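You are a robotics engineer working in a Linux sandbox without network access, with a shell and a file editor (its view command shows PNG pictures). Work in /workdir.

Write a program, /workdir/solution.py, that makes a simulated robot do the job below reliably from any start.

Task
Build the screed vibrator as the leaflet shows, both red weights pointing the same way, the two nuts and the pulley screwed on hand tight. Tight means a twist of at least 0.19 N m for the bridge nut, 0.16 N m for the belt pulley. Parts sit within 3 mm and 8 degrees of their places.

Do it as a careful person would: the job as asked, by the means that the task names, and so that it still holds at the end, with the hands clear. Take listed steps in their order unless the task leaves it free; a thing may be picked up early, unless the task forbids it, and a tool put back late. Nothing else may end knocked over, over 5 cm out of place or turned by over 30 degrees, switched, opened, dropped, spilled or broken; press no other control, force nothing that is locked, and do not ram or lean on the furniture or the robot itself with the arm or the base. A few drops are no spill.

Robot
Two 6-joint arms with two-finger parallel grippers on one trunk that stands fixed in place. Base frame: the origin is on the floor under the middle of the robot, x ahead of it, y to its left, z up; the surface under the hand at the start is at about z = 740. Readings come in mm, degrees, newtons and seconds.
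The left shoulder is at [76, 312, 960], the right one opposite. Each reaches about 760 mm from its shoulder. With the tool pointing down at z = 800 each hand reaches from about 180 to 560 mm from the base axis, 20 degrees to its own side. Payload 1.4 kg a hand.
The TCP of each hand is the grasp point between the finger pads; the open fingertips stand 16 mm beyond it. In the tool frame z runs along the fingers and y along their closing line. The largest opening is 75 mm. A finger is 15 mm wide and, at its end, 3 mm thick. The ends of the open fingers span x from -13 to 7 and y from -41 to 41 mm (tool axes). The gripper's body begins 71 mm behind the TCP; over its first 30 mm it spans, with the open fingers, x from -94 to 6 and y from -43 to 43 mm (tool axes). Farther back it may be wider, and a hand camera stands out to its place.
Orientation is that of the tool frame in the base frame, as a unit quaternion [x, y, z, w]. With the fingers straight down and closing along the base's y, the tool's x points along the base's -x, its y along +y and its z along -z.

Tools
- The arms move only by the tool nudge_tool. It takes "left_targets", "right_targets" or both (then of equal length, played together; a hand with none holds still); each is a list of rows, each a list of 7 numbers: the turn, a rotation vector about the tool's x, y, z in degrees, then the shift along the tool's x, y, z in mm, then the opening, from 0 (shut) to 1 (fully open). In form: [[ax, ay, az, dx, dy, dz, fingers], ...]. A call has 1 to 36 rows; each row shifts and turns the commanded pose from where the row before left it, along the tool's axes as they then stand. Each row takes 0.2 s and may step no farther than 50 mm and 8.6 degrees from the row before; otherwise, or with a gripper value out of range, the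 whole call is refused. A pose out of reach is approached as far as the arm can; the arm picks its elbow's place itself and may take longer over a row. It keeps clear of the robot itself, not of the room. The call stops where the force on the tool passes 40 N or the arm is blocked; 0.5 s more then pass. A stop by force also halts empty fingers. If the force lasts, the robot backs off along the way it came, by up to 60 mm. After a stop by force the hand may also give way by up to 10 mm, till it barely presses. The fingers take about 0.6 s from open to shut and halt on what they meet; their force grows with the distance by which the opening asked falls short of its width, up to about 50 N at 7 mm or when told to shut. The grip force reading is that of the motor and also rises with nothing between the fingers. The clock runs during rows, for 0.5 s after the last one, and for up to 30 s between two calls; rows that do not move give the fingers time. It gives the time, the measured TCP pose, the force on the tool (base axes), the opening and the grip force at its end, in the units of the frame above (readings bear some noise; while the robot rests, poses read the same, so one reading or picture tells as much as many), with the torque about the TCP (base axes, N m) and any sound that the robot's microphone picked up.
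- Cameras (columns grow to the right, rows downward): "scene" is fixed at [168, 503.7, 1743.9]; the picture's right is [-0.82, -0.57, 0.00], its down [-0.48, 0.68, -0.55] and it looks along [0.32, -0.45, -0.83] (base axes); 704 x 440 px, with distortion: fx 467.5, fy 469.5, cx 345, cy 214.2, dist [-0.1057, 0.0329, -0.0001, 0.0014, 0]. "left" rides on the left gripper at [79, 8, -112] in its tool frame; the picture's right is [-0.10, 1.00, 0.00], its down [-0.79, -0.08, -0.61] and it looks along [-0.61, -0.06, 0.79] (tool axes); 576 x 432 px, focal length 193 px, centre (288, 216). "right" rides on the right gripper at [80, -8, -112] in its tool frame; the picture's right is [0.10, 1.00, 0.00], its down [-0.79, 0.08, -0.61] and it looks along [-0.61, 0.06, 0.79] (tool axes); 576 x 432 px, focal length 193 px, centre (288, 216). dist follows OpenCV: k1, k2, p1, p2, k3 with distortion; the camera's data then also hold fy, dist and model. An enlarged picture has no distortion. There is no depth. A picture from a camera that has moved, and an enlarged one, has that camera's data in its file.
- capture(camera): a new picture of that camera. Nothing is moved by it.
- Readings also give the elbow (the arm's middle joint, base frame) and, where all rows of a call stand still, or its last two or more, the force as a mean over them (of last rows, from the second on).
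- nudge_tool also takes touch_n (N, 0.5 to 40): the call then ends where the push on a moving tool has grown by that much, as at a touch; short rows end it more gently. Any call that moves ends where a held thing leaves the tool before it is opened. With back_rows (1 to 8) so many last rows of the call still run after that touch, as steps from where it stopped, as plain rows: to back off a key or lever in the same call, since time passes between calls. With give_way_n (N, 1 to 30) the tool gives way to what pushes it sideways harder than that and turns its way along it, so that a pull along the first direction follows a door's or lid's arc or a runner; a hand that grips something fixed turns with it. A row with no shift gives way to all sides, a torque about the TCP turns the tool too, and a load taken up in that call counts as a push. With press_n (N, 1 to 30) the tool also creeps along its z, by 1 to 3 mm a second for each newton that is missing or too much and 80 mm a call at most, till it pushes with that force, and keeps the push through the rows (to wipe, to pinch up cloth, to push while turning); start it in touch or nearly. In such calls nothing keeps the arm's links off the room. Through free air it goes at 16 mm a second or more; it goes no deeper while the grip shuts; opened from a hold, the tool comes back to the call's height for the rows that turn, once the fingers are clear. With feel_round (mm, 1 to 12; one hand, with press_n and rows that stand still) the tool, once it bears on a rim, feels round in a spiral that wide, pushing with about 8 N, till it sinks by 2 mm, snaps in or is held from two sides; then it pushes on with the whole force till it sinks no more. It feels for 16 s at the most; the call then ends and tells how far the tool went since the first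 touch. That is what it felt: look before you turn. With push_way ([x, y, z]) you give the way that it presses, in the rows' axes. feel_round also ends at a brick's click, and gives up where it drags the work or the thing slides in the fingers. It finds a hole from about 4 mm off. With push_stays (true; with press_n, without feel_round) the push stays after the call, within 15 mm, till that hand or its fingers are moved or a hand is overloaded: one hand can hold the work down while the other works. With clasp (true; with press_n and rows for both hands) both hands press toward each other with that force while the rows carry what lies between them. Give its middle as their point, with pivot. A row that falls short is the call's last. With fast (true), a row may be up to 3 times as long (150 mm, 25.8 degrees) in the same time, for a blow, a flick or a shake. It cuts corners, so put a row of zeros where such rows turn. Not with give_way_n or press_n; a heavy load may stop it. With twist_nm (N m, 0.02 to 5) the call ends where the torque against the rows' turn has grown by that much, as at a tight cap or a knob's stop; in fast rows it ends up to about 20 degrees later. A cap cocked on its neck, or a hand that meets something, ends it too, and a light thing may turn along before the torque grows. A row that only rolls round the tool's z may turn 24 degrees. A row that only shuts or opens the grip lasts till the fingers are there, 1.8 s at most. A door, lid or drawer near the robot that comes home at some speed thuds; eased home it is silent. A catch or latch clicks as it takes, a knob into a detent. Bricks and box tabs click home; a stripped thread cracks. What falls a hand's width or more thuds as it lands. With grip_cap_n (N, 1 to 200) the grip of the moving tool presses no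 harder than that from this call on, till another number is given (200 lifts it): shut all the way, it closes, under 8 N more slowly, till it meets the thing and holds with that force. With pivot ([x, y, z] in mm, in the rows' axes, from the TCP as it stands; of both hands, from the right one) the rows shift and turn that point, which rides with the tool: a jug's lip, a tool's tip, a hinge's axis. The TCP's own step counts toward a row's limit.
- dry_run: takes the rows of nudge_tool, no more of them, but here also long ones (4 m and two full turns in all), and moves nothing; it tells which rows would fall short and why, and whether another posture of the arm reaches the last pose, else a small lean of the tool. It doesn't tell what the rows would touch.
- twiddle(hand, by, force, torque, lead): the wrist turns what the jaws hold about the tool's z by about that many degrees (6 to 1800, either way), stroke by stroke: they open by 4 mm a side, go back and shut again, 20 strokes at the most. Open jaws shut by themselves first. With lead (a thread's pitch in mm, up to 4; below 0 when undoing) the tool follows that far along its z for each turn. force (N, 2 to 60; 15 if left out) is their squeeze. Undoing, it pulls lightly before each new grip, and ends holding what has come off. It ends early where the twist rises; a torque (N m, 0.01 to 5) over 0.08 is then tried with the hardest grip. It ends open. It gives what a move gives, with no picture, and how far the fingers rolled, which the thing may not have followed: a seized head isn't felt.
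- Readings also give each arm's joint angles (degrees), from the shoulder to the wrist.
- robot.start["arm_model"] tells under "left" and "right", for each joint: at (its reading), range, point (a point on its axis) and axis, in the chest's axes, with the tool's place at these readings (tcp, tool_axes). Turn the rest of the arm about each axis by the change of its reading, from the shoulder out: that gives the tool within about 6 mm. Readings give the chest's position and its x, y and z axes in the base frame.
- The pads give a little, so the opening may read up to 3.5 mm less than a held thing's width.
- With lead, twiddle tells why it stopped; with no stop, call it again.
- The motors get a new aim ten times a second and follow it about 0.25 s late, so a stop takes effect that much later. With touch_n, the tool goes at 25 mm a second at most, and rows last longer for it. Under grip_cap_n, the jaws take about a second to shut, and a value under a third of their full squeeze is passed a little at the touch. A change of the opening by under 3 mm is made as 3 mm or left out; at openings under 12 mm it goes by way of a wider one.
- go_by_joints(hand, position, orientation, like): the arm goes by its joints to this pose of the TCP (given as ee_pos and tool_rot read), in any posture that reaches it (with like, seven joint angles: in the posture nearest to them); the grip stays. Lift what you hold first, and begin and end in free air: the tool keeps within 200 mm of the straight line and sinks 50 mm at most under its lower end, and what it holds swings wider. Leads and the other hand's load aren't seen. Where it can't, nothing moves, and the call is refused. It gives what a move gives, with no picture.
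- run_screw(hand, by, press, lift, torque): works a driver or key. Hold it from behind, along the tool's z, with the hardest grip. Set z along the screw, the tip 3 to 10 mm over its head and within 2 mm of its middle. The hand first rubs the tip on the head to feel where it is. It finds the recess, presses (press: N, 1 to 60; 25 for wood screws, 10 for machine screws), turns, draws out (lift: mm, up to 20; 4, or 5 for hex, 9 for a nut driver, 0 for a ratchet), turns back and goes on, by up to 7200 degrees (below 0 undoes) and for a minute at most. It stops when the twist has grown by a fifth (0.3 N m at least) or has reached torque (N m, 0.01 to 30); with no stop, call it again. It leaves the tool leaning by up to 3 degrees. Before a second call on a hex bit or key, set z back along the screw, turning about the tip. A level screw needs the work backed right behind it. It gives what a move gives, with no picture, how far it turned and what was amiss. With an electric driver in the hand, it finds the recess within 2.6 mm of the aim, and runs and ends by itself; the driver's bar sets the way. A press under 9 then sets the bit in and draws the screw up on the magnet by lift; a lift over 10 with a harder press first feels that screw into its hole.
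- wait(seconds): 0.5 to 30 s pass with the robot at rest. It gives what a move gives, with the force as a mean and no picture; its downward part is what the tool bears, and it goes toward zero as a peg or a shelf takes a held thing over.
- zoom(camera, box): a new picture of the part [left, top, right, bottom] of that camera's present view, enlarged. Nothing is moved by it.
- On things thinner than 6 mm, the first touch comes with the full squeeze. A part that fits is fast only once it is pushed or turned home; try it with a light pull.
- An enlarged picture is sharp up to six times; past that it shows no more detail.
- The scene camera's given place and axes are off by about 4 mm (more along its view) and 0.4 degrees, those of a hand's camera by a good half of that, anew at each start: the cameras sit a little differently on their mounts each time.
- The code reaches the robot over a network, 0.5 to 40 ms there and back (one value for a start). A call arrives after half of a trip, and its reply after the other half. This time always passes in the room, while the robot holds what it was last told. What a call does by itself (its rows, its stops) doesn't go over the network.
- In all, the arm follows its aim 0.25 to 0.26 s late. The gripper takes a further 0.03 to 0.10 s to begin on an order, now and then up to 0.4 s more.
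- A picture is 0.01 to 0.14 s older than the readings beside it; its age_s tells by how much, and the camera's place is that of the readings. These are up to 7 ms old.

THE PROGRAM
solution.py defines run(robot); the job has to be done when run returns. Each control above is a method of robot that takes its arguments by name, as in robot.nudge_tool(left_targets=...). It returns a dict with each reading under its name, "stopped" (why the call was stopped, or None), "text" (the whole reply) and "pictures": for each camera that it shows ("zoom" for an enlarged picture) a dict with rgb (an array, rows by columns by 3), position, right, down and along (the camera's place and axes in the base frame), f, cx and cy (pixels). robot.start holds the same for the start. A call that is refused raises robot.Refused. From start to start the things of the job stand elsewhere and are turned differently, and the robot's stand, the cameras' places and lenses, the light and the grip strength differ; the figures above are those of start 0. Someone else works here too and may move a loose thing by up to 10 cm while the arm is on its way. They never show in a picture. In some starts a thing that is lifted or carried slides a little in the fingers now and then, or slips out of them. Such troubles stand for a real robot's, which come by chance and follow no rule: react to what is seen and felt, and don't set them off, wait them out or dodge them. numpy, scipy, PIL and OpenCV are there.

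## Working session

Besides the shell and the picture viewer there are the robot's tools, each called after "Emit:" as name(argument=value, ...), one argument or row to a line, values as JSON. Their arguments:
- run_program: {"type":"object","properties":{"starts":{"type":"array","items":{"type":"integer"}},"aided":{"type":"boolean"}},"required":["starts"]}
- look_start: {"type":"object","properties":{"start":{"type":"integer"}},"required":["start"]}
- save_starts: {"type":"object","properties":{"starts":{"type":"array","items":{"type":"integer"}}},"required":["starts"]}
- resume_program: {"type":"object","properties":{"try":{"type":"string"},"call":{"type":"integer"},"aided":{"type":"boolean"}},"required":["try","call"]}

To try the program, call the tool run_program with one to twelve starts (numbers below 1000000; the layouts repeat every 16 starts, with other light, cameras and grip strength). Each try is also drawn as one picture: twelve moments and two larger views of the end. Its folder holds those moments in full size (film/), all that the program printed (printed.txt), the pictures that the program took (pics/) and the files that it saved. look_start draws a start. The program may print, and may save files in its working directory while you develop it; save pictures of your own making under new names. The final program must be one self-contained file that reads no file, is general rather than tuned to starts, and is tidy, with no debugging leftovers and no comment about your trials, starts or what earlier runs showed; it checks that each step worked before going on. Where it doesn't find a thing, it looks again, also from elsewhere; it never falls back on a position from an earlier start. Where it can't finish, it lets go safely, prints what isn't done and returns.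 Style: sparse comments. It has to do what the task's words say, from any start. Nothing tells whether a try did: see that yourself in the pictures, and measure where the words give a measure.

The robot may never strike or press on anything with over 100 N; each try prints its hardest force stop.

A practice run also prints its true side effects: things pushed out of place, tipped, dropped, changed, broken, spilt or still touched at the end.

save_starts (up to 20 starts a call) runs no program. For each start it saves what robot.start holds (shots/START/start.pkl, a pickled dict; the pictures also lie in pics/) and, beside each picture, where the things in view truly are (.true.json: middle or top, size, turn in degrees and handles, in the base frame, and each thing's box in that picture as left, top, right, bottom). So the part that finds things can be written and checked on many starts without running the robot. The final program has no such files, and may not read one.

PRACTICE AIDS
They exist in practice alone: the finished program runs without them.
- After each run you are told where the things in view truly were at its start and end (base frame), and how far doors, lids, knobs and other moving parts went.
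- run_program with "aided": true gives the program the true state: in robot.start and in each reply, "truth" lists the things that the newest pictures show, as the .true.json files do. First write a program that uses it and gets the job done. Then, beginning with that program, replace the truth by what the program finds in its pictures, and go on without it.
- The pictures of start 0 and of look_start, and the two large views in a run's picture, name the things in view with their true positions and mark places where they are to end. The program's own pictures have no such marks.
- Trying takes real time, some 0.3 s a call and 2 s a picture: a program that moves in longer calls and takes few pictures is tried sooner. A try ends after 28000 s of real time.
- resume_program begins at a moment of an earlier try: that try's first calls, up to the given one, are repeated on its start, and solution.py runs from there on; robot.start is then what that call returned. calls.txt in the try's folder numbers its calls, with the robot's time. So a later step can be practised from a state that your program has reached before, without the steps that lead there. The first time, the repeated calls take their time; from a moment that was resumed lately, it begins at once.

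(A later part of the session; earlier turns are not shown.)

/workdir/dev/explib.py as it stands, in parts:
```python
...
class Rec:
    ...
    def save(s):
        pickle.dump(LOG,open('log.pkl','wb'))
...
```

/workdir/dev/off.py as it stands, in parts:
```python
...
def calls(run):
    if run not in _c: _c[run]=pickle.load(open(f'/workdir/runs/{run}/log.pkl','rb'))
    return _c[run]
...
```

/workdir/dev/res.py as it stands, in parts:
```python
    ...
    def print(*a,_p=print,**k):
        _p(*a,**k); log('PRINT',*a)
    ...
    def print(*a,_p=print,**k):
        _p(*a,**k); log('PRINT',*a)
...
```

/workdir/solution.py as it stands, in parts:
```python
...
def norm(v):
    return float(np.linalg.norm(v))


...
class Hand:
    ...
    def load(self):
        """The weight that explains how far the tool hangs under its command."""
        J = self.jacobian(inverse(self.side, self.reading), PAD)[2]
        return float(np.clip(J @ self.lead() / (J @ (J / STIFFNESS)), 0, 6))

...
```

View /workdir/runs/071_start140/film.png

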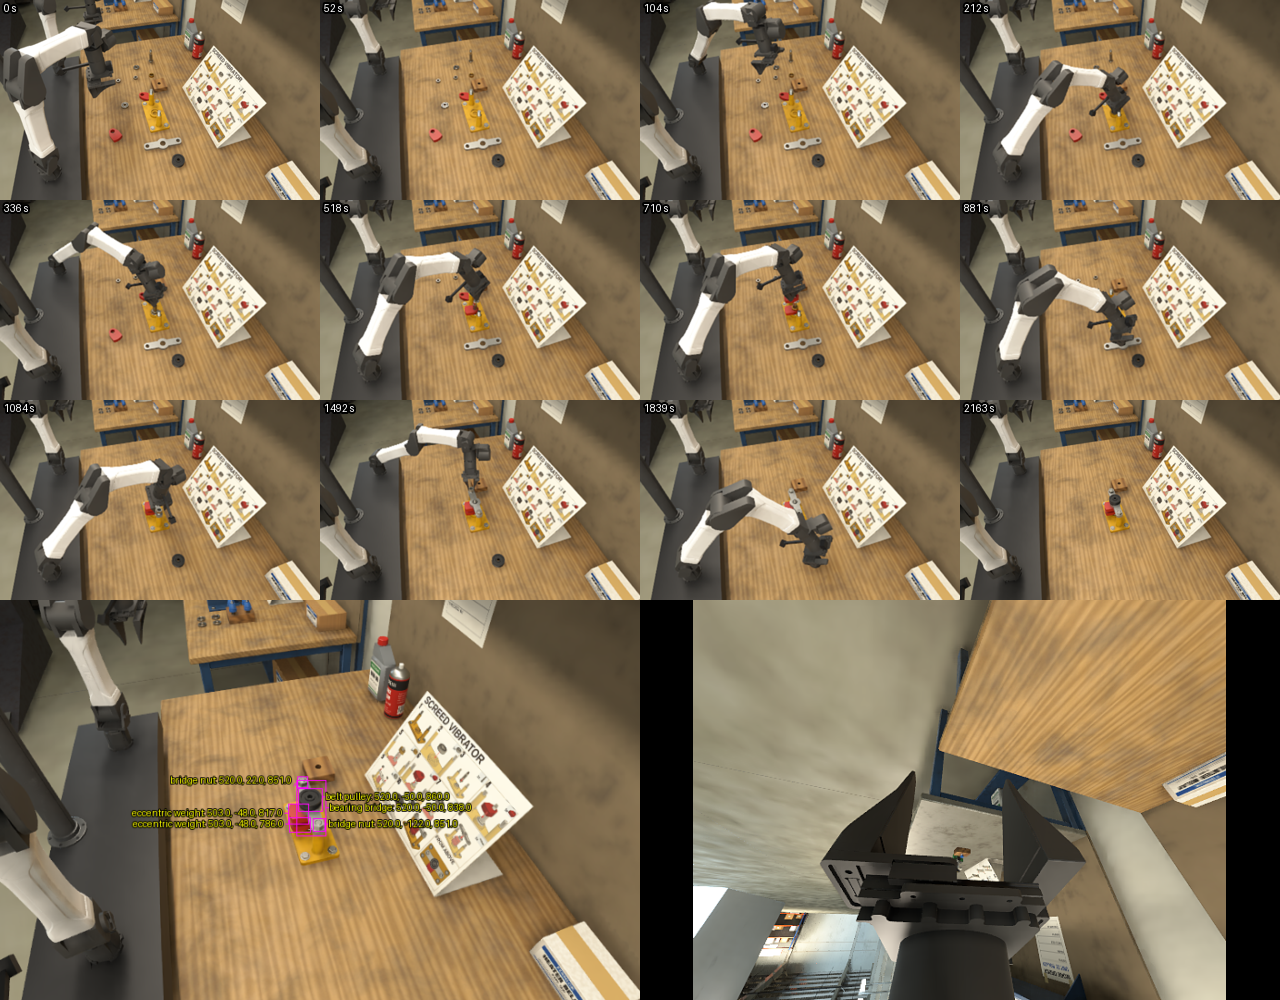

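View /workdir/runs/071_start133/film.png

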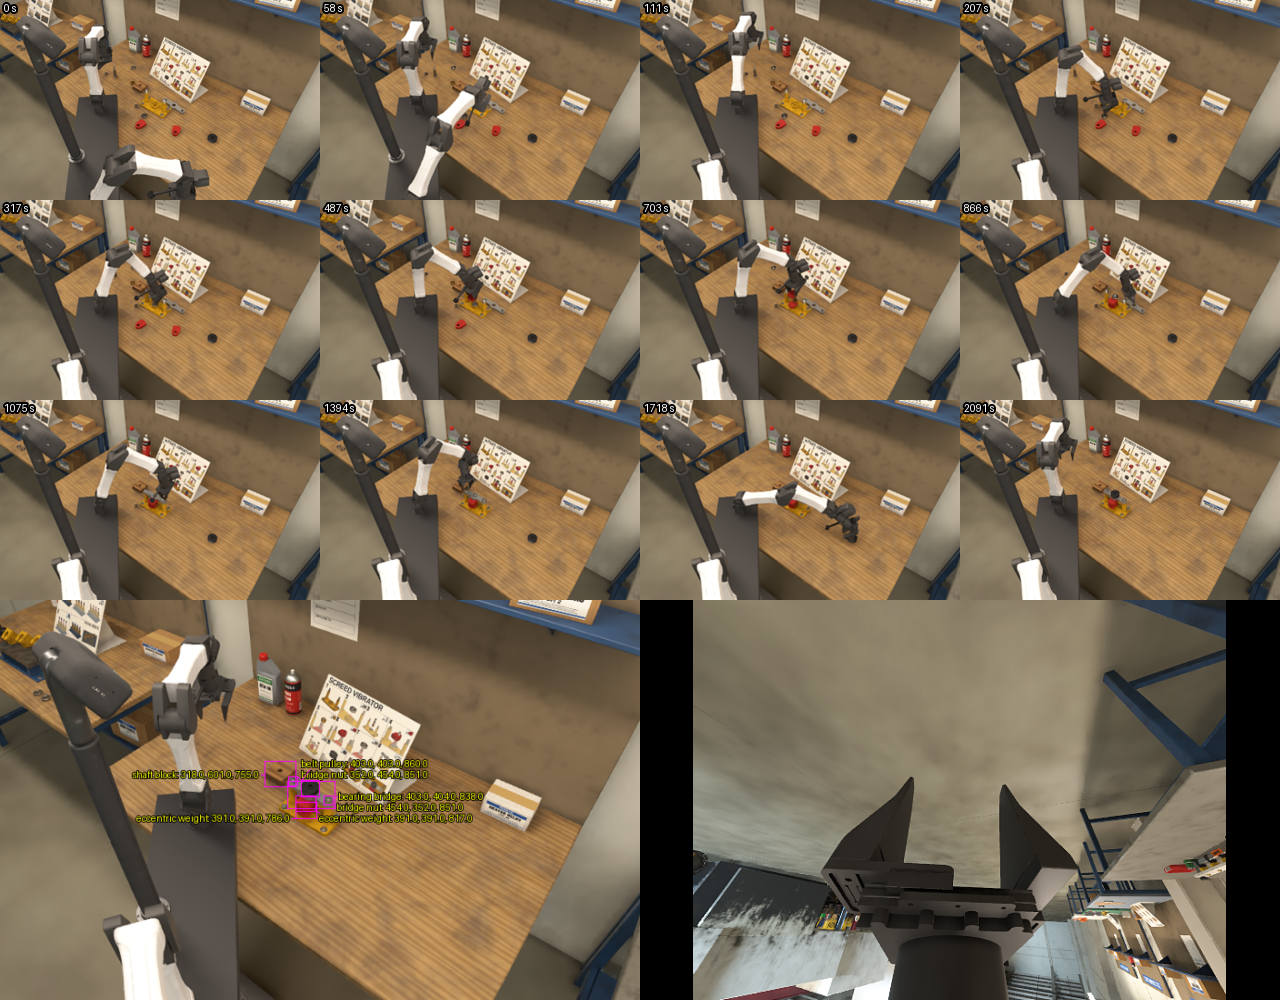

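```bash
cd /workdir && ls runs/071_start138/pics | wc -l; ls runs/071_start138/pics | tail -6; grep -n "^class \|^def \|    def " solution.py | sed -n '/class Handler/,$p'; python3 - <<'E'
from PIL import Image, ImageDraw
import glob
fs=[sorted(glob.glob(f'runs/071_start{s}/film/*.png'))[-1] for s in range(132,144)]
im0=Image.open(fs[0]); print(im0.size)
w,h=480,300
M=Image.new('RGB',(w*4,h*3))
for i,f in enumerate(fs):
    im=Image.open(f).convert('RGB').resize((w,h)); ImageDraw.Draw(im).text((4,4),str(132+i),fill=(255,255,0)); M.paste(im,(i%4*w,i//4*h))
M.save('/tmp/ends071.png')
E
```

```text
702
983_zoom.json
983_zoom.png
990_zoom.json
990_zoom.png
991_zoom.json
991_zoom.png
1614:class Handler:
1617:    def __init__(self, bench, survey):
1620:    def sight(self, hand, part, radius):
1633:    def approach(self, hand, part, grip, jaws):
1655:    def close_in(self, hand, part, grip, low):
1665:    def take(self, part, plan):
1684:    def inspect(self, hand):
1703:    def let_go(self, hand, state):
1711:    def put_down(self, hand, goal):
1727:    def drag(self, part, plan):
1739:    def unhook(self, hand, part):
1755:    def topple(self, part, plan):
1768:    def choose(self, name, finishes_of, slack):
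1794:    def fetch(self, name, finishes_of):
1810:    def free_hands(self):
1828:    def set_aside(self, hand):
1844:class Stage:
1858:    def rises(self, over=HOVER):
1862:    def allowance(self, presses):
1869:def leaflet():
1882:def reddish(rgb):
1887:class Assembly:
1890:    def __init__(self, bench):
1895:    def fitted(self, kind):
1898:    def place(self, stage, like=None):
1906:    def goals(self, stage):
1912:    def finishes(self, stage, planner):
1919:    def sight_shaft(self, hand):
1944:    def gauge(self, hand, stage, span, aside=1.0):
1964:    def short_of_home(self, hand, stage):
1973:    def weights_yaw(self, hand):
1982:        def agreement(yaw):
1993:    def aim(self, hand, goal, points, within, lead=None, tries=8):
2013:    def offset(self, hand, goal):
2017:    def line_up(self, hand, stage, goal):
2036:    def sink(self, hand, stage, goal):
2064:    def put_on(self, stage):
2078:    def back_off(self, hand):
2082:    def hover(self, hand, T, jaws, rise):
2087:    def press(self, stage, force):
2107:    def bear_on(self, hand, tip, force, shares):
2109:        def astray():
2123:    def right_shaft(self):
2152:    def watch(self, stage):
2163:    def stack(self, stage):
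2190:    def fit_bridge(self, stage):
2196:    def turn_back(self, stage, plan):
2201:    def regrip(self, stage, plan, lead):
2219:    def stroke(self, stage, hand, angle, down=0.0, aside=0.0, **options):
2246:    def start_thread(self, stage):
2257:    def screw_nut(self, stage):
2269:    def screw_pulley(self, stage):
2295:    def search_place(self, stage, part):
2307:    def recover(self, stage):
2318:    def build(self):
2333:    def leave(self):
2342:def run(robot):
(640, 400)
```

```bash
cd /workdir && sed -n 1900,2350p solution.py
```

```text
        if stage.rides:
            T = self.fitted(SHAFT)[0].pose @ shift(z=stage.level - SHAFT_LEVEL)
        else:
            T = self.bench.base.pose @ shift(*stage.at, stage.level)
        return T if like is None else T @ spin(bearing_of((inv(T) @ like)[:, 0]))

    def goals(self, stage):
        if stage.kind is not WEIGHT:
            return [self.place(stage) @ spin(yaw) for yaw in stage.yaws]
        below = [part for part in self.fitted(WEIGHT) if part is not stage.part]
        return [self.place(stage, below[0].pose)] if below else [self.place(stage) @ spin(yaw) for yaw in SIXTHS]

    def finishes(self, stage, planner):
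        if stage.pitch:
            return planner.screwing(self.place(stage)[:3, 3], stage.rises())
        return planner.finishes(self.goals(stage), stage.rises())

    # ---- measuring

    def sight_shaft(self, hand):
        """Measures how the shaft leans in its bearing, and while it is bare how it is turned."""
        bench, shaft = self.bench, self.fitted(SHAFT)[0]
        riders = [stage.part for stage in self.stages if stage.rides and stage.part and stage.part.state == "fitted"]
        stand = self.place(self.stages[1], shaft.pose)
        top = [stage for stage in self.done if stage.rides and stage.kind is BEARING]
        shape = SHAFT.shape[3:] + [Moved(body, shift(z=stage.level - SHAFT_LEVEL)) for stage in top for body in BEARING.shape]
        view = hand.look(apply(stand, (0, 0, 78)), 36)
        into, others = inv(hand.camera(view)), bench.screens(view, [shaft, *(stage.part for stage in top)])
        poses = [into @ stand @ about((0, 0, 6), rot(lean)) for lean in disc(6, 1.5)]
        moves = disc(1.5, 0.5) @ (into @ stand)[:3, :3].T
        fit = view.find(shape, poses, moves, 0.4, (2, 2, 0.1 if riders else 3, 0.5, 0.5, 0.5), others)
        if riders:
            fit = view.refine(shape, fit.pose, (6, 6, 0.1, 0.05, 0.05, 0.3), (3, 2, 1.5, 1, 1), others, prior=into @ stand)
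        else:
            fits = [view.refine(shape, fit.pose @ spin(yaw), (1, 1, 4, 0.3, 0.3, 0.3), (3, 2, 1.5, 1, 1), others)
                    for yaw in range(-24, 31, 6)]
            fit = max(fits, key=lambda f: f.quality)
        if fit.quality < 0.4 or fit.seen < 0.1:
            return False
        move = inv(into) @ fit.pose @ inv(shaft.pose)
        for part in (shaft, *riders):
            part.pose = move @ part.pose
        return True

    def gauge(self, hand, stage, span, aside=1.0):
        """How far a part is short of home, within a span over it and that far aside; None if it is not seen there."""
        part, kind = stage.part, stage.kind
        home = self.place(stage, part.pose)
        view = hand.look(apply(home, (*kind.middle, (kind.height + span) / 2)), max(kind.radius, (kind.height + span) / 2) + aside + 7)
        into, others = inv(hand.camera(view)), self.bench.screens(view, [part])
        guess, middle = into @ home @ shift(z=span / 2), (0, 0, kind.height / 2)
        moves = disc(aside, 0.5, np.arange(-span / 2 - 2, span / 2 + 2, 0.6)) @ guess[:3, :3].T
        turns = range(-30, 30, 5) if kind.period in (60, 360) else (0,)
        fit = view.find(kind.shape, [guess @ spin(turn) for turn in turns], moves, 0.5, (1, 1, 4, 0.3, 0.3, 3), others)
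        if fit.quality < 0.62:
            most = min(18, 600 / kind.bulk)
            poses = [guess @ about(middle, rot(lean)) for lean in most * disc(1, 1 / 3)]
            fit = max(fit, view.find(kind.shape, poses, moves, 0.5, (4, 4, 4, 1, 1, 3), others), key=lambda f: f.quality)
        E = inv(into @ home) @ fit.pose
        if fit.quality < (0.41 if kind is WEIGHT else 0.49) + aside / 100:
            return None
        part.pose = home @ E
        return float(E[2, 3])

    def short_of_home(self, hand, stage):
        for _ in range(2):
            if (short := self.gauge(hand, stage, stage.rest - stage.level)) is not None:
                return short
            hand.slide(shift(z=4), 4)
            self.bench.orient(hand)
        stage.part.state = "lost"
        raise Trouble(f"the {stage.name} is not seen at its place")

    def weights_yaw(self, hand):
        """Where the red weights point, from what shows of them under the bridge, and how well that agrees."""
        bench, weights = self.bench, self.fitted(WEIGHT)
        view = hand.look(apply(bench.base.pose, (0, 0, 62)), 68)
        base = inv(hand.camera(view)) @ bench.base.pose
        above = [(p.kind.shape, base @ inv(bench.base.pose) @ p.pose) for kind in (BRIDGE, NUT, PULLEY) for p in self.fitted(kind)]
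        free = ~view.silhouette([*view.blockers, *above, ([body for body in BASE.shape if body.z1 > 30], base)], 2)
        red, levels = reddish(view.rgb) & free, [stage.level for stage in self.stages if stage.kind is WEIGHT]

        def agreement(yaw):
            mask = view.silhouette([(WEIGHT.shape, base @ shift(z=level) @ spin(yaw)) for level in levels]) & free
            return (mask & red).sum() / max(1, (mask | red).sum())

        yaw = max(range(0, 360, 3), key=agreement)
        for part, level in zip(weights, levels):
            part.pose = bench.base.pose @ shift(z=level) @ spin(yaw)
        return yaw, agreement(yaw)

    # ---- moving finely

    def aim(self, hand, goal, points, within, lead=None, tries=8):
        """Brings points of the tool to rest where the goal has them; gives the joints' lead that did it."""
        command = hand.joints_for(goal) + (hand.lead() if lead is None else lead)
        points = np.atleast_2d(points)
        for attempt in range(tries):
            if hand.swoop(command, 14):
                raise Trouble("the arm was stopped")
            self.bench.orient(hand)
            misses, turn = hand.error(goal, points)
            miss, worst = misses.mean(0), np.linalg.norm(misses[:, :2], axis=1).max()
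            turn *= attempt < 2 or norm(turn) > 0.8 or worst > norm(miss[:2]) + 0.4
            gain = 1.0 if attempt < 2 or worst > 2 else 0.6
            move = shift(*(gain * miss)) @ about(apply(hand.pose(), points.mean(0)), rot(gain * turn))
            command = command + hand.joints_for(move @ hand.pose()) - hand.joints_for(hand.pose())
            if worst < within * (1 + 0.1 * attempt) and -6 < miss[2] < within + 1.3 and norm(turn) < 1.5 * within + 0.4:
                break
        if worst > 3:
            raise Trouble("the hand does not come to rest at its aim")
        return command - hand.joints_for(goal)

    def offset(self, hand, goal):
        """Where the held part is in the axes of its goal."""
        return (inv(goal) @ hand.pose() @ hand.held.in_hand)[:3, 3]

    def line_up(self, hand, stage, goal):
        """Holds the part just over what it goes on; gives its goal as now measured."""
        part, bench = hand.held, self.bench
        holes = [(-POST_Y, 0, 0), (POST_Y, 0, 0)] if stage.kind is BRIDGE else [(0, 0, 0)]
        bench.orient(hand)
        self.handler.inspect(hand)
        if stage.rides:
            self.sight_shaft(hand)
            goal = min(self.goals(stage), key=lambda T: norm(rotvec(inv(goal) @ T))) if stage.kind is WEIGHT else self.place(stage, goal)
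        for _ in range(3):
            if not stage.kind.period:
                part.in_hand = twin_near(part.kind, part.in_hand, inv(hand.pose()) @ goal)
            if Planner(bench, part, 2.5).placing(hand, inv(part.in_hand), [goal], stage.rises(10)) is None:
                raise Trouble(f"the {part.kind.name} cannot be fitted as it sits in the fingers")
            self.aim(hand, goal @ shift(z=stage.entry + 5 - stage.level) @ inv(part.in_hand), apply(part.in_hand, holes), 0.7)
            if self.handler.inspect(hand) < 0.8:
                break
        return goal

    def sink(self, hand, stage, goal):
        """Lowers the held part, working it on where it catches; tells whether it can be let go there."""
        in_hand, guided = hand.held.in_hand, stage.rest - stage.level
        point, enough = in_hand[:3, 3], guided if stage.pitch or stage.kind is BEARING else 6 if stage.rides else 1.5
        twists = {WEIGHT: (4, -8, 13, -18, 24, -30), BRIDGE: (0.6, -1.2, 1.2)}.get(stage.kind, (3, -6, 6, -6, 6))
        moving, firm = True, 4
        for i, twist in enumerate((0, *twists)):
            if moving:
                hand.lower(point, -goal[:3, 2], self.offset(hand, goal)[2] + 3, 1.3)
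            held = inv(goal) @ hand.pose() @ in_hand
            centred = goal @ shift(z=held[2, 3]) @ spin(bearing_of(held[:, 0])) @ inv(in_hand)
            if not twist or held[2, 3] < enough:
                hand.push(point, -3 * UP)
            elif held[2, 3] < guided + 1:
                firm = min(firm + (1.5 if stage.kind is BRIDGE else 5.5), stage.press + 6)
                hand.stir(hand.pose(), point, -firm * UP, 2, np.clip(twist, -4, 4))
            else:
                hand.stir(centred, point, -4 * UP, min(1.5 + 1.5 * i, 6), twist)
            self.bench.orient(hand)
            offset = self.offset(hand, goal)
            if offset[2] < enough or offset[2] > stage.entry - stage.level - 1.5 > 20:
                break
            if moving := offset[2] < held[2, 3] - 2:
                hand.push(point, -0.5 * UP)
        if firm > 10:
            hand.push(point, -0.4 * firm * UP)
        return offset[2] < guided and (offset[2] < stage.entry - stage.level - 4 or norm(offset[:2]) < (2.5 if stage.pitch else 1.6))

    def put_on(self, stage):
        """Fetches the part and brings it onto its seat; it is still held then."""
        plan = self.handler.fetch(stage.kind.name, lambda planner: self.finishes(stage, planner))
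        hand, goal = plan.hand, plan.goal
        stage.part, hand.fix = hand.held, np.eye(4)
        self.bench.travel(hand, hand.joints_for(goal @ shift(z=stage.rises()[-1]) @ inv(stage.part.in_hand)))
        for _ in range(3):
            goal = self.line_up(hand, stage, goal)
            if self.sink(hand, stage, goal):
                return plan
            hand.push(stage.part.in_hand[:3, 3], 0 * UP)
            hand.lift(stage.rises()[-1] - self.offset(hand, goal)[2])
        raise Trouble(f"the {stage.name} does not go on")

    def back_off(self, hand):
        tips = apply(hand.pose(), PAD)
        hand.slide(shift(z=max(25, self.bench.height_to_clear(shift(*tips)))), 8)

    def hover(self, hand, T, jaws, rise):
        hand.fix, hand.jaws = np.eye(4), jaws
        self.bench.travel(hand, hand.joints_for(shift(z=rise) @ T))
        self.bench.orient(hand)

    def press(self, stage, force):
        """Presses a part home with the fingertips, toward its high side; gives the hand that did it, if there was room."""
        part = stage.part
        top, jaws = apply(part.pose, part.kind.height * UP), 0 if part.kind is SHAFT else PRESS_JAWS
        rise = max(25, self.bench.height_to_clear(shift(*top)))
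        plan = Planner(self.bench, part).pressing(top, rise, force, jaws)
        if plan is None:
            return None
        hand, T, tip = plan.hand, plan.grip, lowest_tip(plan.grip[:3, :3]) * (1, 0, 1)
        slant = 0.07 * self.fitted(WEIGHT)[0].pose[:3, 1] if stage.rides else 0 * UP    # against the weights' pull
        if part.kind is BEARING:
            across, high_side = np.cross(T[:3, 1], UP), 70 * (self.place(stage) - part.pose)[:3, 2]
            T = shift(*(np.clip((high_side - 12 * slant) @ across - 1, -3.5, 3) * across)) @ T
        self.hover(hand, T, jaws, rise)
        self.aim(hand, shift(z=7) @ T, tip, 1.0)
        hand.slide(shift(z=hand.error(T, tip)[0][2] - 1.5), 3)
        self.bear_on(hand, tip, force * (slant - UP), (0.45, 0.7, 1) if stage.rides else (1,))
        self.back_off(hand)
        return hand

    def bear_on(self, hand, tip, force, shares):
        """Raises a push in steps, as long as the fingertips stay over the base's middle."""
        def astray():
            return norm(apply(inv(self.bench.base.pose) @ hand.pose(), tip)[:2])

        start, limit = hand.pose(), max(9, astray() + 1.5)
        for share in shares:
            stopped = hand.stir(start, tip, share * force, 4 * share, rows=26 if len(shares) == 1 else 16)
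            self.bench.orient(hand)
            if stopped or astray() > limit:
                break
        else:
            hand.push(tip, force)
        hand.push(tip, 0.4 * share * force)
        hand.push(tip, 0 * UP)

    def right_shaft(self):
        """The weights tip the shaft in its bearing; the hand sets it upright by its end, so that the bridge drops home."""
        shaft, bench = self.fitted(SHAFT)[0], self.bench
        level = max(111, (inv(bench.base.pose) @ self.fitted(BRIDGE)[0].pose)[2, 3] + BRIDGE.height + 2)
        end, jaws = (level - SHAFT_LEVEL) * UP, 30
        plan = Planner(bench, shaft, 2).pressing(apply(shaft.pose, end), 30, 6, jaws)
        if plan is None or level > SHAFT_TOP - 3:
            return None
        hand, T = plan.hand, shift(*(3.5 * np.cross(UP, plan.grip[:3, 1]))) @ plan.grip
        self.hover(hand, T, jaws, 30)
        self.aim(hand, shift(z=SHAFT_TOP + 2 - level) @ T, PAD, 1.5)
        self.sight_shaft(hand)
        hand.slide(shift(z=hand.error(T, PAD)[0][2]), 3)
        hand.rest()
        point = apply(inv(hand.pose()) @ shaft.pose, end) * (1, 0, 1)
        hand.set_jaws(0)
        home, target = self.place(self.stages[1]), hand.pose()
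        for _ in range(8):
            hand.blend([hand.leaning(hand.joints_for(target), point, -6 * UP)] * 6)
            bench.orient(hand)
            miss = (apply(home, end) - apply(hand.pose(), point)) * (1, 1, 0)
            if norm(miss) < 0.6:
                break
            target = about(apply(home, 9 * UP), rot(np.degrees(np.cross(UP, miss)) / (end[2] - 9))) @ target
        hand.push(point, -1 * UP)
        hand.set_jaws(jaws)
        self.back_off(hand)
        return hand

    def watch(self, stage):
        """Brings a hand's camera to a part on the base."""
        point = self.place(stage)[:3, 3]
        for hand in sorted(self.bench.hands, key=lambda h: norm(shoulder(h.side) - point)):
            if (joints := self.bench.viewpoint(hand, point, 0, 15, 0, 130)) is not None:
                self.hover(hand, hand.model(joints), FULL_OPENING, 0)
                return hand
        raise Trouble(f"the {stage.name} cannot be looked at")

    # ---- the steps

    def stack(self, stage):
        if stage.part and stage.part.state == "fitted":
            hand = self.watch(stage)
        else:
            hand = self.put_on(stage).hand
            self.handler.let_go(hand, "fitted")
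            self.back_off(hand)
        presses = 0
        for attempt in range(7):
            self.bench.orient(hand)
            if stage.rides or stage.kind is BRIDGE:
                self.sight_shaft(hand)
            short = self.short_of_home(hand, stage)
            if short < stage.allowance(presses) and lean_of(inv(self.place(stage)) @ stage.part.pose) < 4:
                if stage.rides:
                    stage.part.pose = self.place(stage, stage.part.pose)
                return
            if stage.kind is BRIDGE and short > 3.5 and attempt % 3 < 2:
                hand = self.right_shaft()
            elif attempt < 6:
                hand, presses = self.press(stage, min(stage.press + 5 * presses, 33)), presses + 1
            if hand is None:
                break
        if stage.kind not in (BEARING, SHAFT):
            stage.part.state, stage.part.perched = "loose", True
        raise Trouble(f"the {stage.name} does not go home")

    def fit_bridge(self, stage):
        self.stack(stage)
        for fixed in (self.stages[1], *(s for s in self.stages if s.rides), stage):
            fixed.part.pose = self.place(fixed, fixed.part.pose)
        self.bench.landmarks.append(stage.part)

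    def turn_back(self, stage, plan):
        tool = self.place(stage, plan.goal) @ plan.grip
        angle = wrap(bearing_of(tool[:, 1]) - bearing_of(plan.hand.pose()[:, 1]) - 60) + 60
        plan.hand.turn(self.place(stage)[:3, 3], angle, rise=10)

    def regrip(self, stage, plan, lead):
        """Brings the open jaws to the beginning of the stroke; gives how far from home the part is, and the lead."""
        hand, part = plan.hand, stage.part
        self.turn_back(stage, plan)
        if lead is None:
            self.bench.orient(hand)
            self.gauge(hand, stage, stage.rest - stage.level)
        short = (inv(self.place(stage)) @ part.pose)[2, 3]
        goal = twin_near(stage.kind, self.place(stage, part.pose), plan.goal) @ plan.grip
        lead = self.aim(hand, shift(z=short + 1) @ goal, PAD, 1.6, lead, 5)
        short = self.short_of_home(hand, stage)
        for _ in range(5):
            miss = hand.error(shift(z=max(short, 0)) @ goal, PAD)[0][2]
            if -1.5 < miss < 3:
                break
            hand.slide(shift(z=miss), 3)
        return short, lead

    def stroke(self, stage, hand, angle, down=0.0, aside=0.0, **options):
        """Turns the part clockwise and lets go of it; gives how far the hand went, and whether the twist stopped it."""
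        part, home = stage.part, self.place(stage)
        if not hand.held:
            hand.set_jaws(0)
            if not hand.grips(stage.kind):
                raise Trouble(f"the fingers missed the {stage.name}")
        if aside:
            ends = [about(home[:3, 3], rz(turn)) @ hand.pose() for turn in (0, -angle)]
            aside = max((aside, -aside), key=lambda force: min(
                joint_margin(hand.side, hand.leaning(hand.joints_for(T), PAD, force * T[:3, 1] - down * UP)) for T in ends))
            for share in (0.5, 1):
                hand.push(PAD, share * (aside * hand.pose()[:3, 1] - down * UP))
        start, pose = hand.heading(), hand.pose() @ part.in_hand if hand.held else part.pose
        stopped = TWIST_STOP in hand.turn(home[:3, 3], -angle, -stage.pitch * angle / 360, down=down, aside=aside, **options)
        if stopped:
            hand.turn(home[:3, 3], -3, step=1.5)
        turned = wrap(start - hand.heading() - 60) + 60
        if aside:
            hand.push(PAD, 0.4 * (aside * hand.pose()[:3, 1] - down * UP))
        if stopped or aside:
            hand.push(PAD, 0 * UP)
        short = max(0, (inv(home) @ pose)[2, 3] - stage.pitch * turned / 360)
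        part.pose, part.state, hand.held = self.place(stage, pose @ spin(-turned)) @ shift(z=short), "fitted", None
        hand.set_jaws(screwing_jaws(stage.kind))
        return turned, stopped

    def start_thread(self, stage):
        if stage.part and stage.part.state == "fitted":
            plan = best_of(self.finishes(stage, Planner(self.bench, stage.part)))
            if plan is None:
                raise Trouble(f"there is no room to turn the {stage.name}")
            self.hover(plan.hand, plan.goal @ plan.grip, screwing_jaws(stage.kind), stage.rises()[-1])
        else:
            plan = self.put_on(stage)
            self.stroke(stage, plan.hand, plan.stroke, down=2, twist_nm=0.35)
        return plan

    def screw_nut(self, stage):
        plan, lead, stops = self.start_thread(stage), None, 0
        for _ in range(int(3600 / plan.stroke)):
            short, lead = self.regrip(stage, plan, lead)
            angle = wrap(plan.hand.heading() - (bearing_of((plan.goal @ plan.grip)[:, 1]) - 90)) + plan.stroke
            turned, stopped = self.stroke(stage, plan.hand, angle, down=1, step=8 if short > 2.3 else 4, twist_nm=0.35)
            stops = stops + 1 if stopped else 0
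            if stops > 1 and turned < 12 and short < min(0.6 + 0.4 * stops, 2.6):
                self.turn_back(stage, plan)
                return self.back_off(plan.hand)
        raise Trouble(f"the {stage.name} does not come tight")

    def screw_pulley(self, stage):
        """The shaft turns freely, so the last strokes brake it by bearing on it."""
        plan, lead = self.start_thread(stage), None
        hand, yaw, turned, braked, braking, tight = plan.hand, None, 0, 0, False, False
        for _ in range(int(4800 / plan.stroke)):
            short, lead = self.regrip(stage, plan, lead)
            before, (yaw, agreement) = yaw, self.weights_yaw(hand)
            if tight and agreement < 0.85:
                yaw = before - turned
            lag = np.inf if before is None else abs(wrap(before - yaw - turned))
            follows = lag < (10 if braking else turned / 2)
            if braking:
                braked += max(0, turned - lag)
            tight = tight or follows and braked > 25 and short < 2.3
            braking = braking or follows
            to_go = (yaw - WEIGHTS_YAW + 7) % 360 - 7
            if tight and to_go < 5:
                return self.back_off(hand)
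            if tight:
                turned, _ = self.stroke(stage, hand, min(to_go, plan.stroke), step=5)
            elif braking:
                turned, _ = self.stroke(stage, hand, 55, down=22, aside=20, step=4)
            else:
                turned, _ = self.stroke(stage, hand, plan.stroke, down=1)
        raise Trouble(f"the {stage.name} does not come tight")

    def search_place(self, stage, part):
        """A part that was lost over its place may have fallen onto it."""
        stage.part, part.pose = part, min(self.goals(stage), key=lambda T: norm(rotvec(inv(part.pose) @ T)))
        for hand in self.survey.views_of(part):
            self.bench.orient(hand)
            if stage.rides:
                self.sight_shaft(hand)
            if (short := self.gauge(hand, stage, stage.entry - stage.level + 2, 9)) is not None:
                aside = norm((inv(self.place(stage)) @ part.pose)[:2, 3])
                part.perched = short > stage.rest - stage.level + 0.5 or aside > 3.5
                part.state = "loose" if part.perched else "fitted"

    def recover(self, stage):
        self.handler.free_hands()
        for part in self.bench.parts:
            if part.state == "lost" and part.kind.name in PARTS_LIST:
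                self.survey.search_bench(part)
                if part.state == "lost" and part.kind is stage.kind and norm((part.pose - self.place(stage))[:2, 3]) < 40:
                    self.search_place(stage, part)
                self.survey.search_perches(part)
        if self.survey.missing():
            self.survey.everything()

    def build(self):
        for stage in self.stages[len(self.done):]:
            step = {BRIDGE: self.fit_bridge, NUT: self.screw_nut, PULLEY: self.screw_pulley}.get(stage.kind, self.stack)
            for attempt in range(10):
                try:
                    if attempt:
                        self.recover(stage)
                    step(stage)
                    break
                except Trouble as trouble:
                    print(f"{stage.name}: {trouble}")
            else:
                raise Trouble(f"the {stage.name} could not be fitted")
            self.done.append(stage)

    def leave(self):
        with suppress(Trouble):
            if any(hand.held for hand in self.bench.hands):
                self.handler.free_hands()
        for hand in self.bench.hands:
            with suppress(Trouble):
                self.bench.park(hand)


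def run(robot):
    assembly = Assembly(Bench(robot))
    try:
        assembly.bench.get_bearings()
        assembly.survey.everything()
        assembly.build()
    except (Trouble, robot.Refused) as trouble:
        print(f"Gave up: {trouble}. Not done:", ", ".join(s.name for s in assembly.stages if s not in assembly.done))
    assembly.leave()
```

View /tmp/ends071.png

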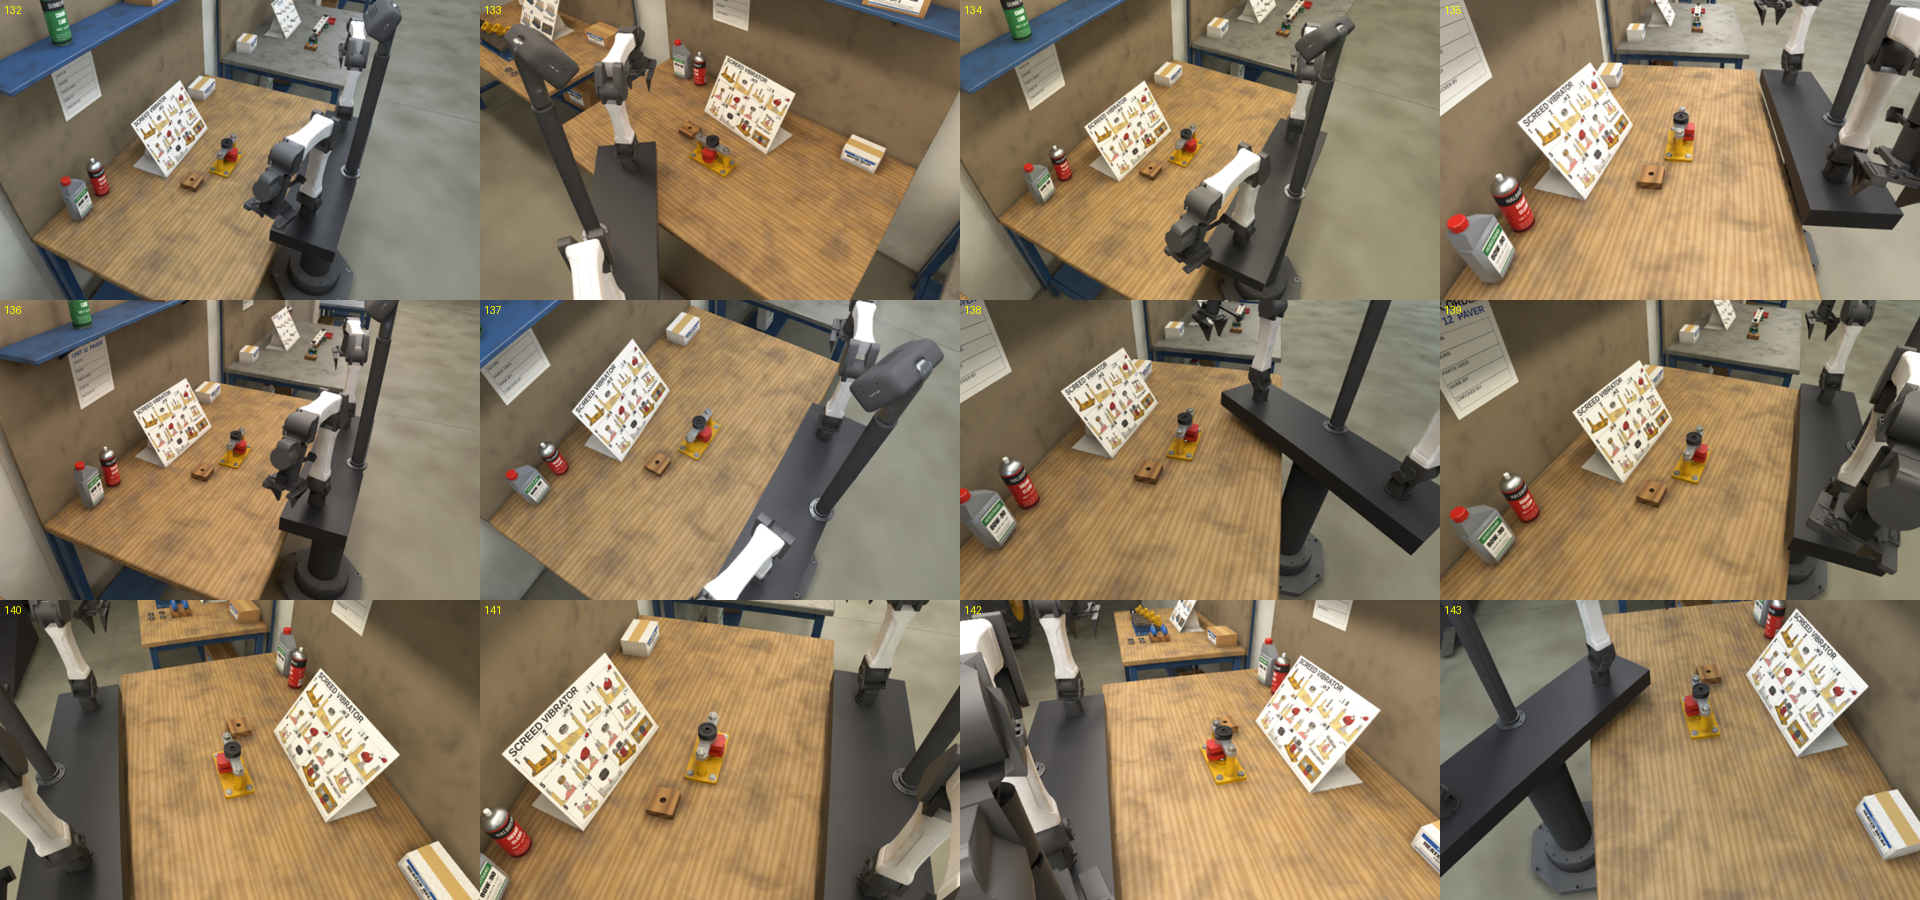

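```bash
cd /workdir && for s in 138 143 140 141; do echo "== $s"; awk 'NF>4' runs/071_start$s/calls.txt | cut -c1-240 | head -20; done; sed -n '/def travel/,/def park/p' solution.py | head -70; grep -n "stopped on its way\|slipped out" solution.py
python3 - <<'E'
from PIL import Image, ImageDraw
import glob, os, json, re
import numpy as np
def times(s):
    return {int(l.split()[0]):float(l.split()[1]) for l in open(f'runs/071_start{s}/calls.txt') if l.split() and l.split()[0].isdigit()}
rows=[(132,(520,50,765),150,330),(133,(403,403,765),200,400),(138,(403,-333,834),650,950),(140,(520,-50,802),450,680),(143,(368,438,802),450,760)]
M=Image.new('RGB',(8*220,5*220))
for r,(s,p,t0,t1) in enumerate(rows):
    T=times(s); c=[]
    for f in glob.glob(f'runs/071_start{s}/pics/*_zoom.json'):
        n=int(os.path.basename(f).split('_')[0])
        if not t0<T.get(n,-1)<t1: continue
        j=json.load(open(f))
        d=np.array(p)-j['position']; 
        if np.linalg.norm(d)<300 and d@np.array(j['along'])/np.linalg.norm(d)>0.97: c.append(n)
    c.sort()
    pick=[c[int(i)] for i in np.linspace(0,len(c)-1,8)] if c else []
    for k,n in enumerate(pick):
        im=Image.open(glob.glob(f'runs/071_start{s}/pics/{n:03d}_zoom.png')[0]).convert('RGB').resize((220,220))
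        ImageDraw.Draw(im).text((3,3),f'{s} {T[n]:.0f}s',fill=(255,255,0)); M.paste(im,(k*220,r*220))
M.save('/tmp/hidden071.png')
E
```

```text
== 138
== 143
== 140
== 141
    def travel(self, hand, joints):
        """Goes to a posture over the lowest route that is clear."""
        for other in self.hands:
            if other is not hand:
                self.park(other)
        self.route(hand, joints)

    def route(self, hand, joints):
        obstacles, cloud = self.obstacles(), self.cloud(hand)
        start = inverse(hand.side, hand.reading)

        def gap(q):
            points = apply(hand.model(q), cloud)
            return min(obstacles.clearance(points), points[:, 2].min() - self.level)

        def slack(waypoints):
            worst = np.inf
            for a, b in zip([start, *waypoints], waypoints):
                n = int(max(abs(b - a)[:3].max() / 2.5, abs(b - a).max() / 6)) + 1
                for i in range(1, n + 1):
                    q = a + (b - a) * i / n
                    room, wanted = gap(q), min(28, *(g - 2 + 0.5 * abs(q - end).max() for end, g in ends))
                    worst = min(worst, room - min(wanted, 18), (room - wanted) / 2)
                    if worst < best[0]:
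                        return worst
            return worst

        ends, best = [(q, gap(q)) for q in (start, joints)], (-np.inf, None)
        heights = [hand.model(q)[2, 3] - self.level for q in (start, joints)]
        for (reach, steep), level in product(ROUTES, (0, 90, 130, 175, 220, 270, 320)):
            rises = [(q, max(0, level - h)) for q, h in zip((start, joints), heights)]
            legs = [[self.raised(hand, q, min(rise, steep))] if rise > 5 else [] for q, rise in rises]
            inner = [self.raised(hand, q, rise, reach) for q, rise in rises if reach]
            waypoints = [*legs[0], *inner, *legs[1], joints]
            if all(joint_margin(hand.side, q) > 0 for q in inner):
                best = max(best, (slack(waypoints), waypoints), key=lambda b: b[0])
            if best[0] >= 0 or best[0] > -3 and level == 320:
                break
        if best[0] < -12:
            self.failures.append((hand, hand.model(joints)))
            raise Trouble("there is no clear way for the arm")
        load = hand.load() if hand.held else 0
        if hand.swing([hand.leaning(q, PAD, load * UP) for q in best[1]]):
            raise Trouble("the arm was stopped on its way")

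    def park(self, hand):
701:                    raise Trouble(f"the {self.held.kind.name} slipped out")
1124:            raise Trouble("the arm was stopped on its way")
```

View /tmp/hidden071.png

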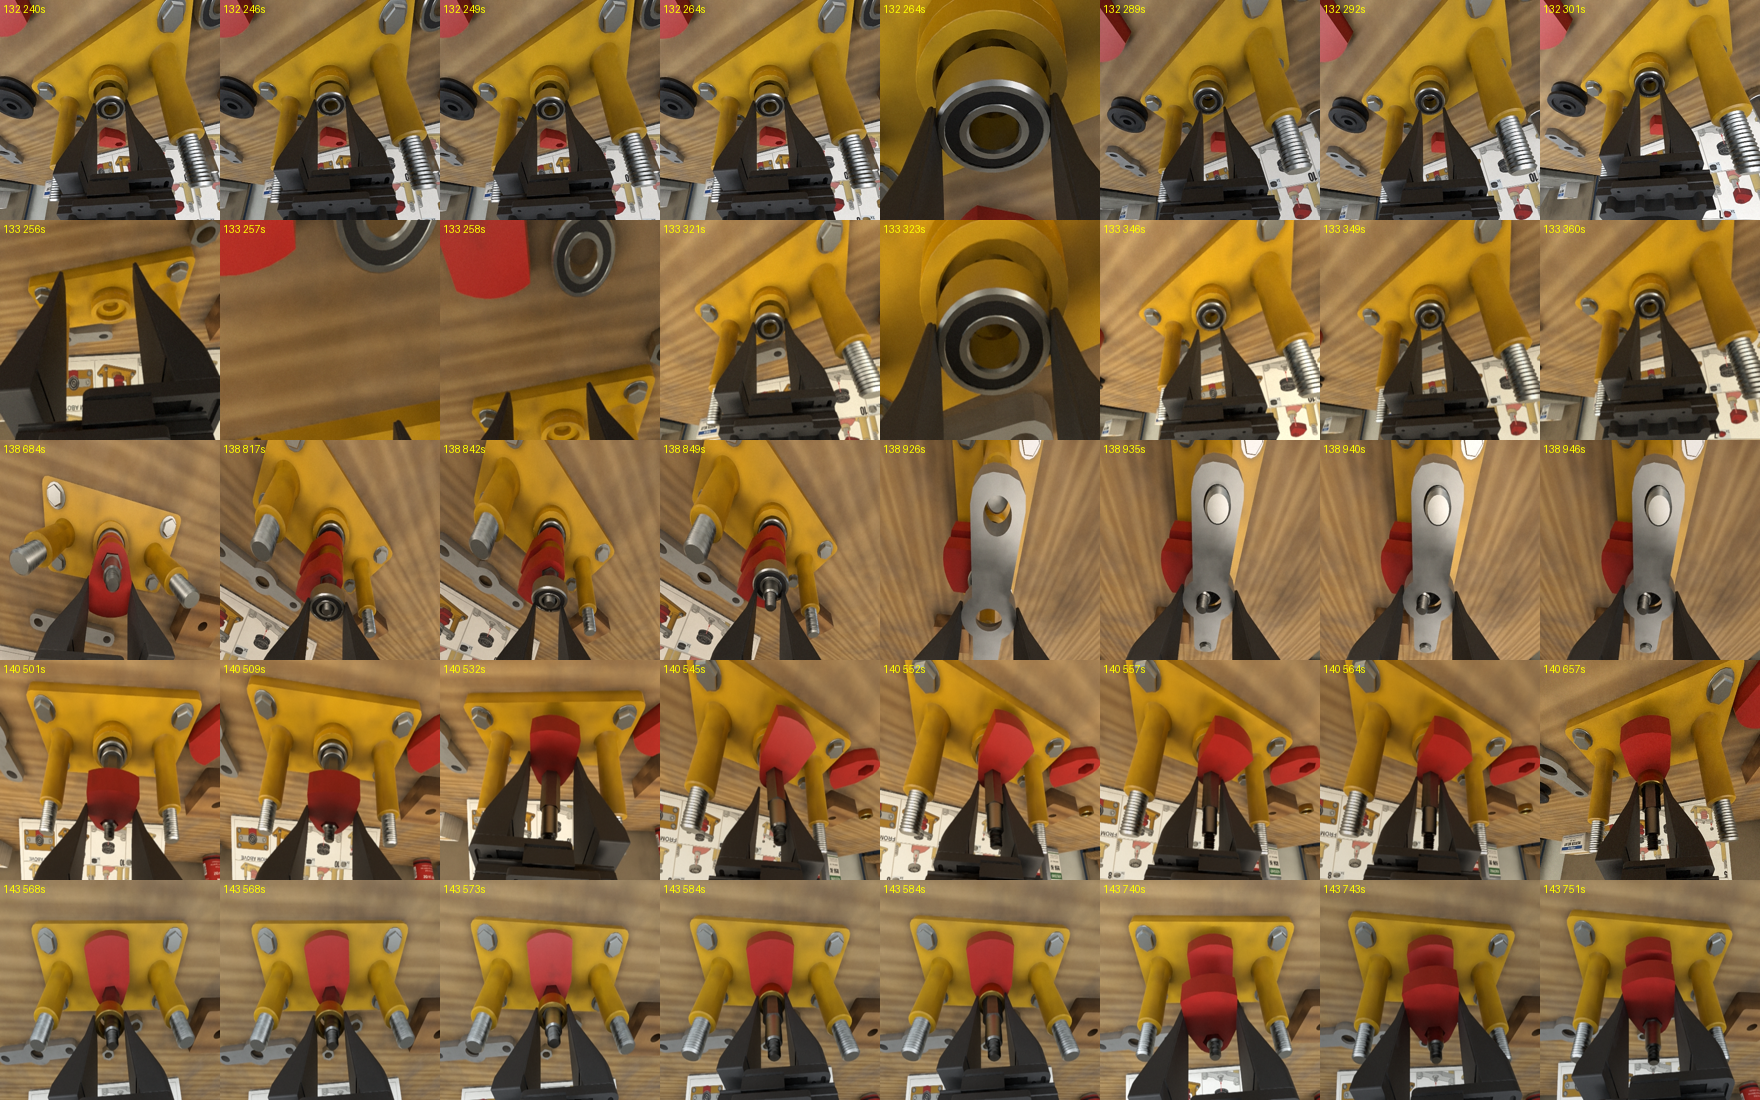

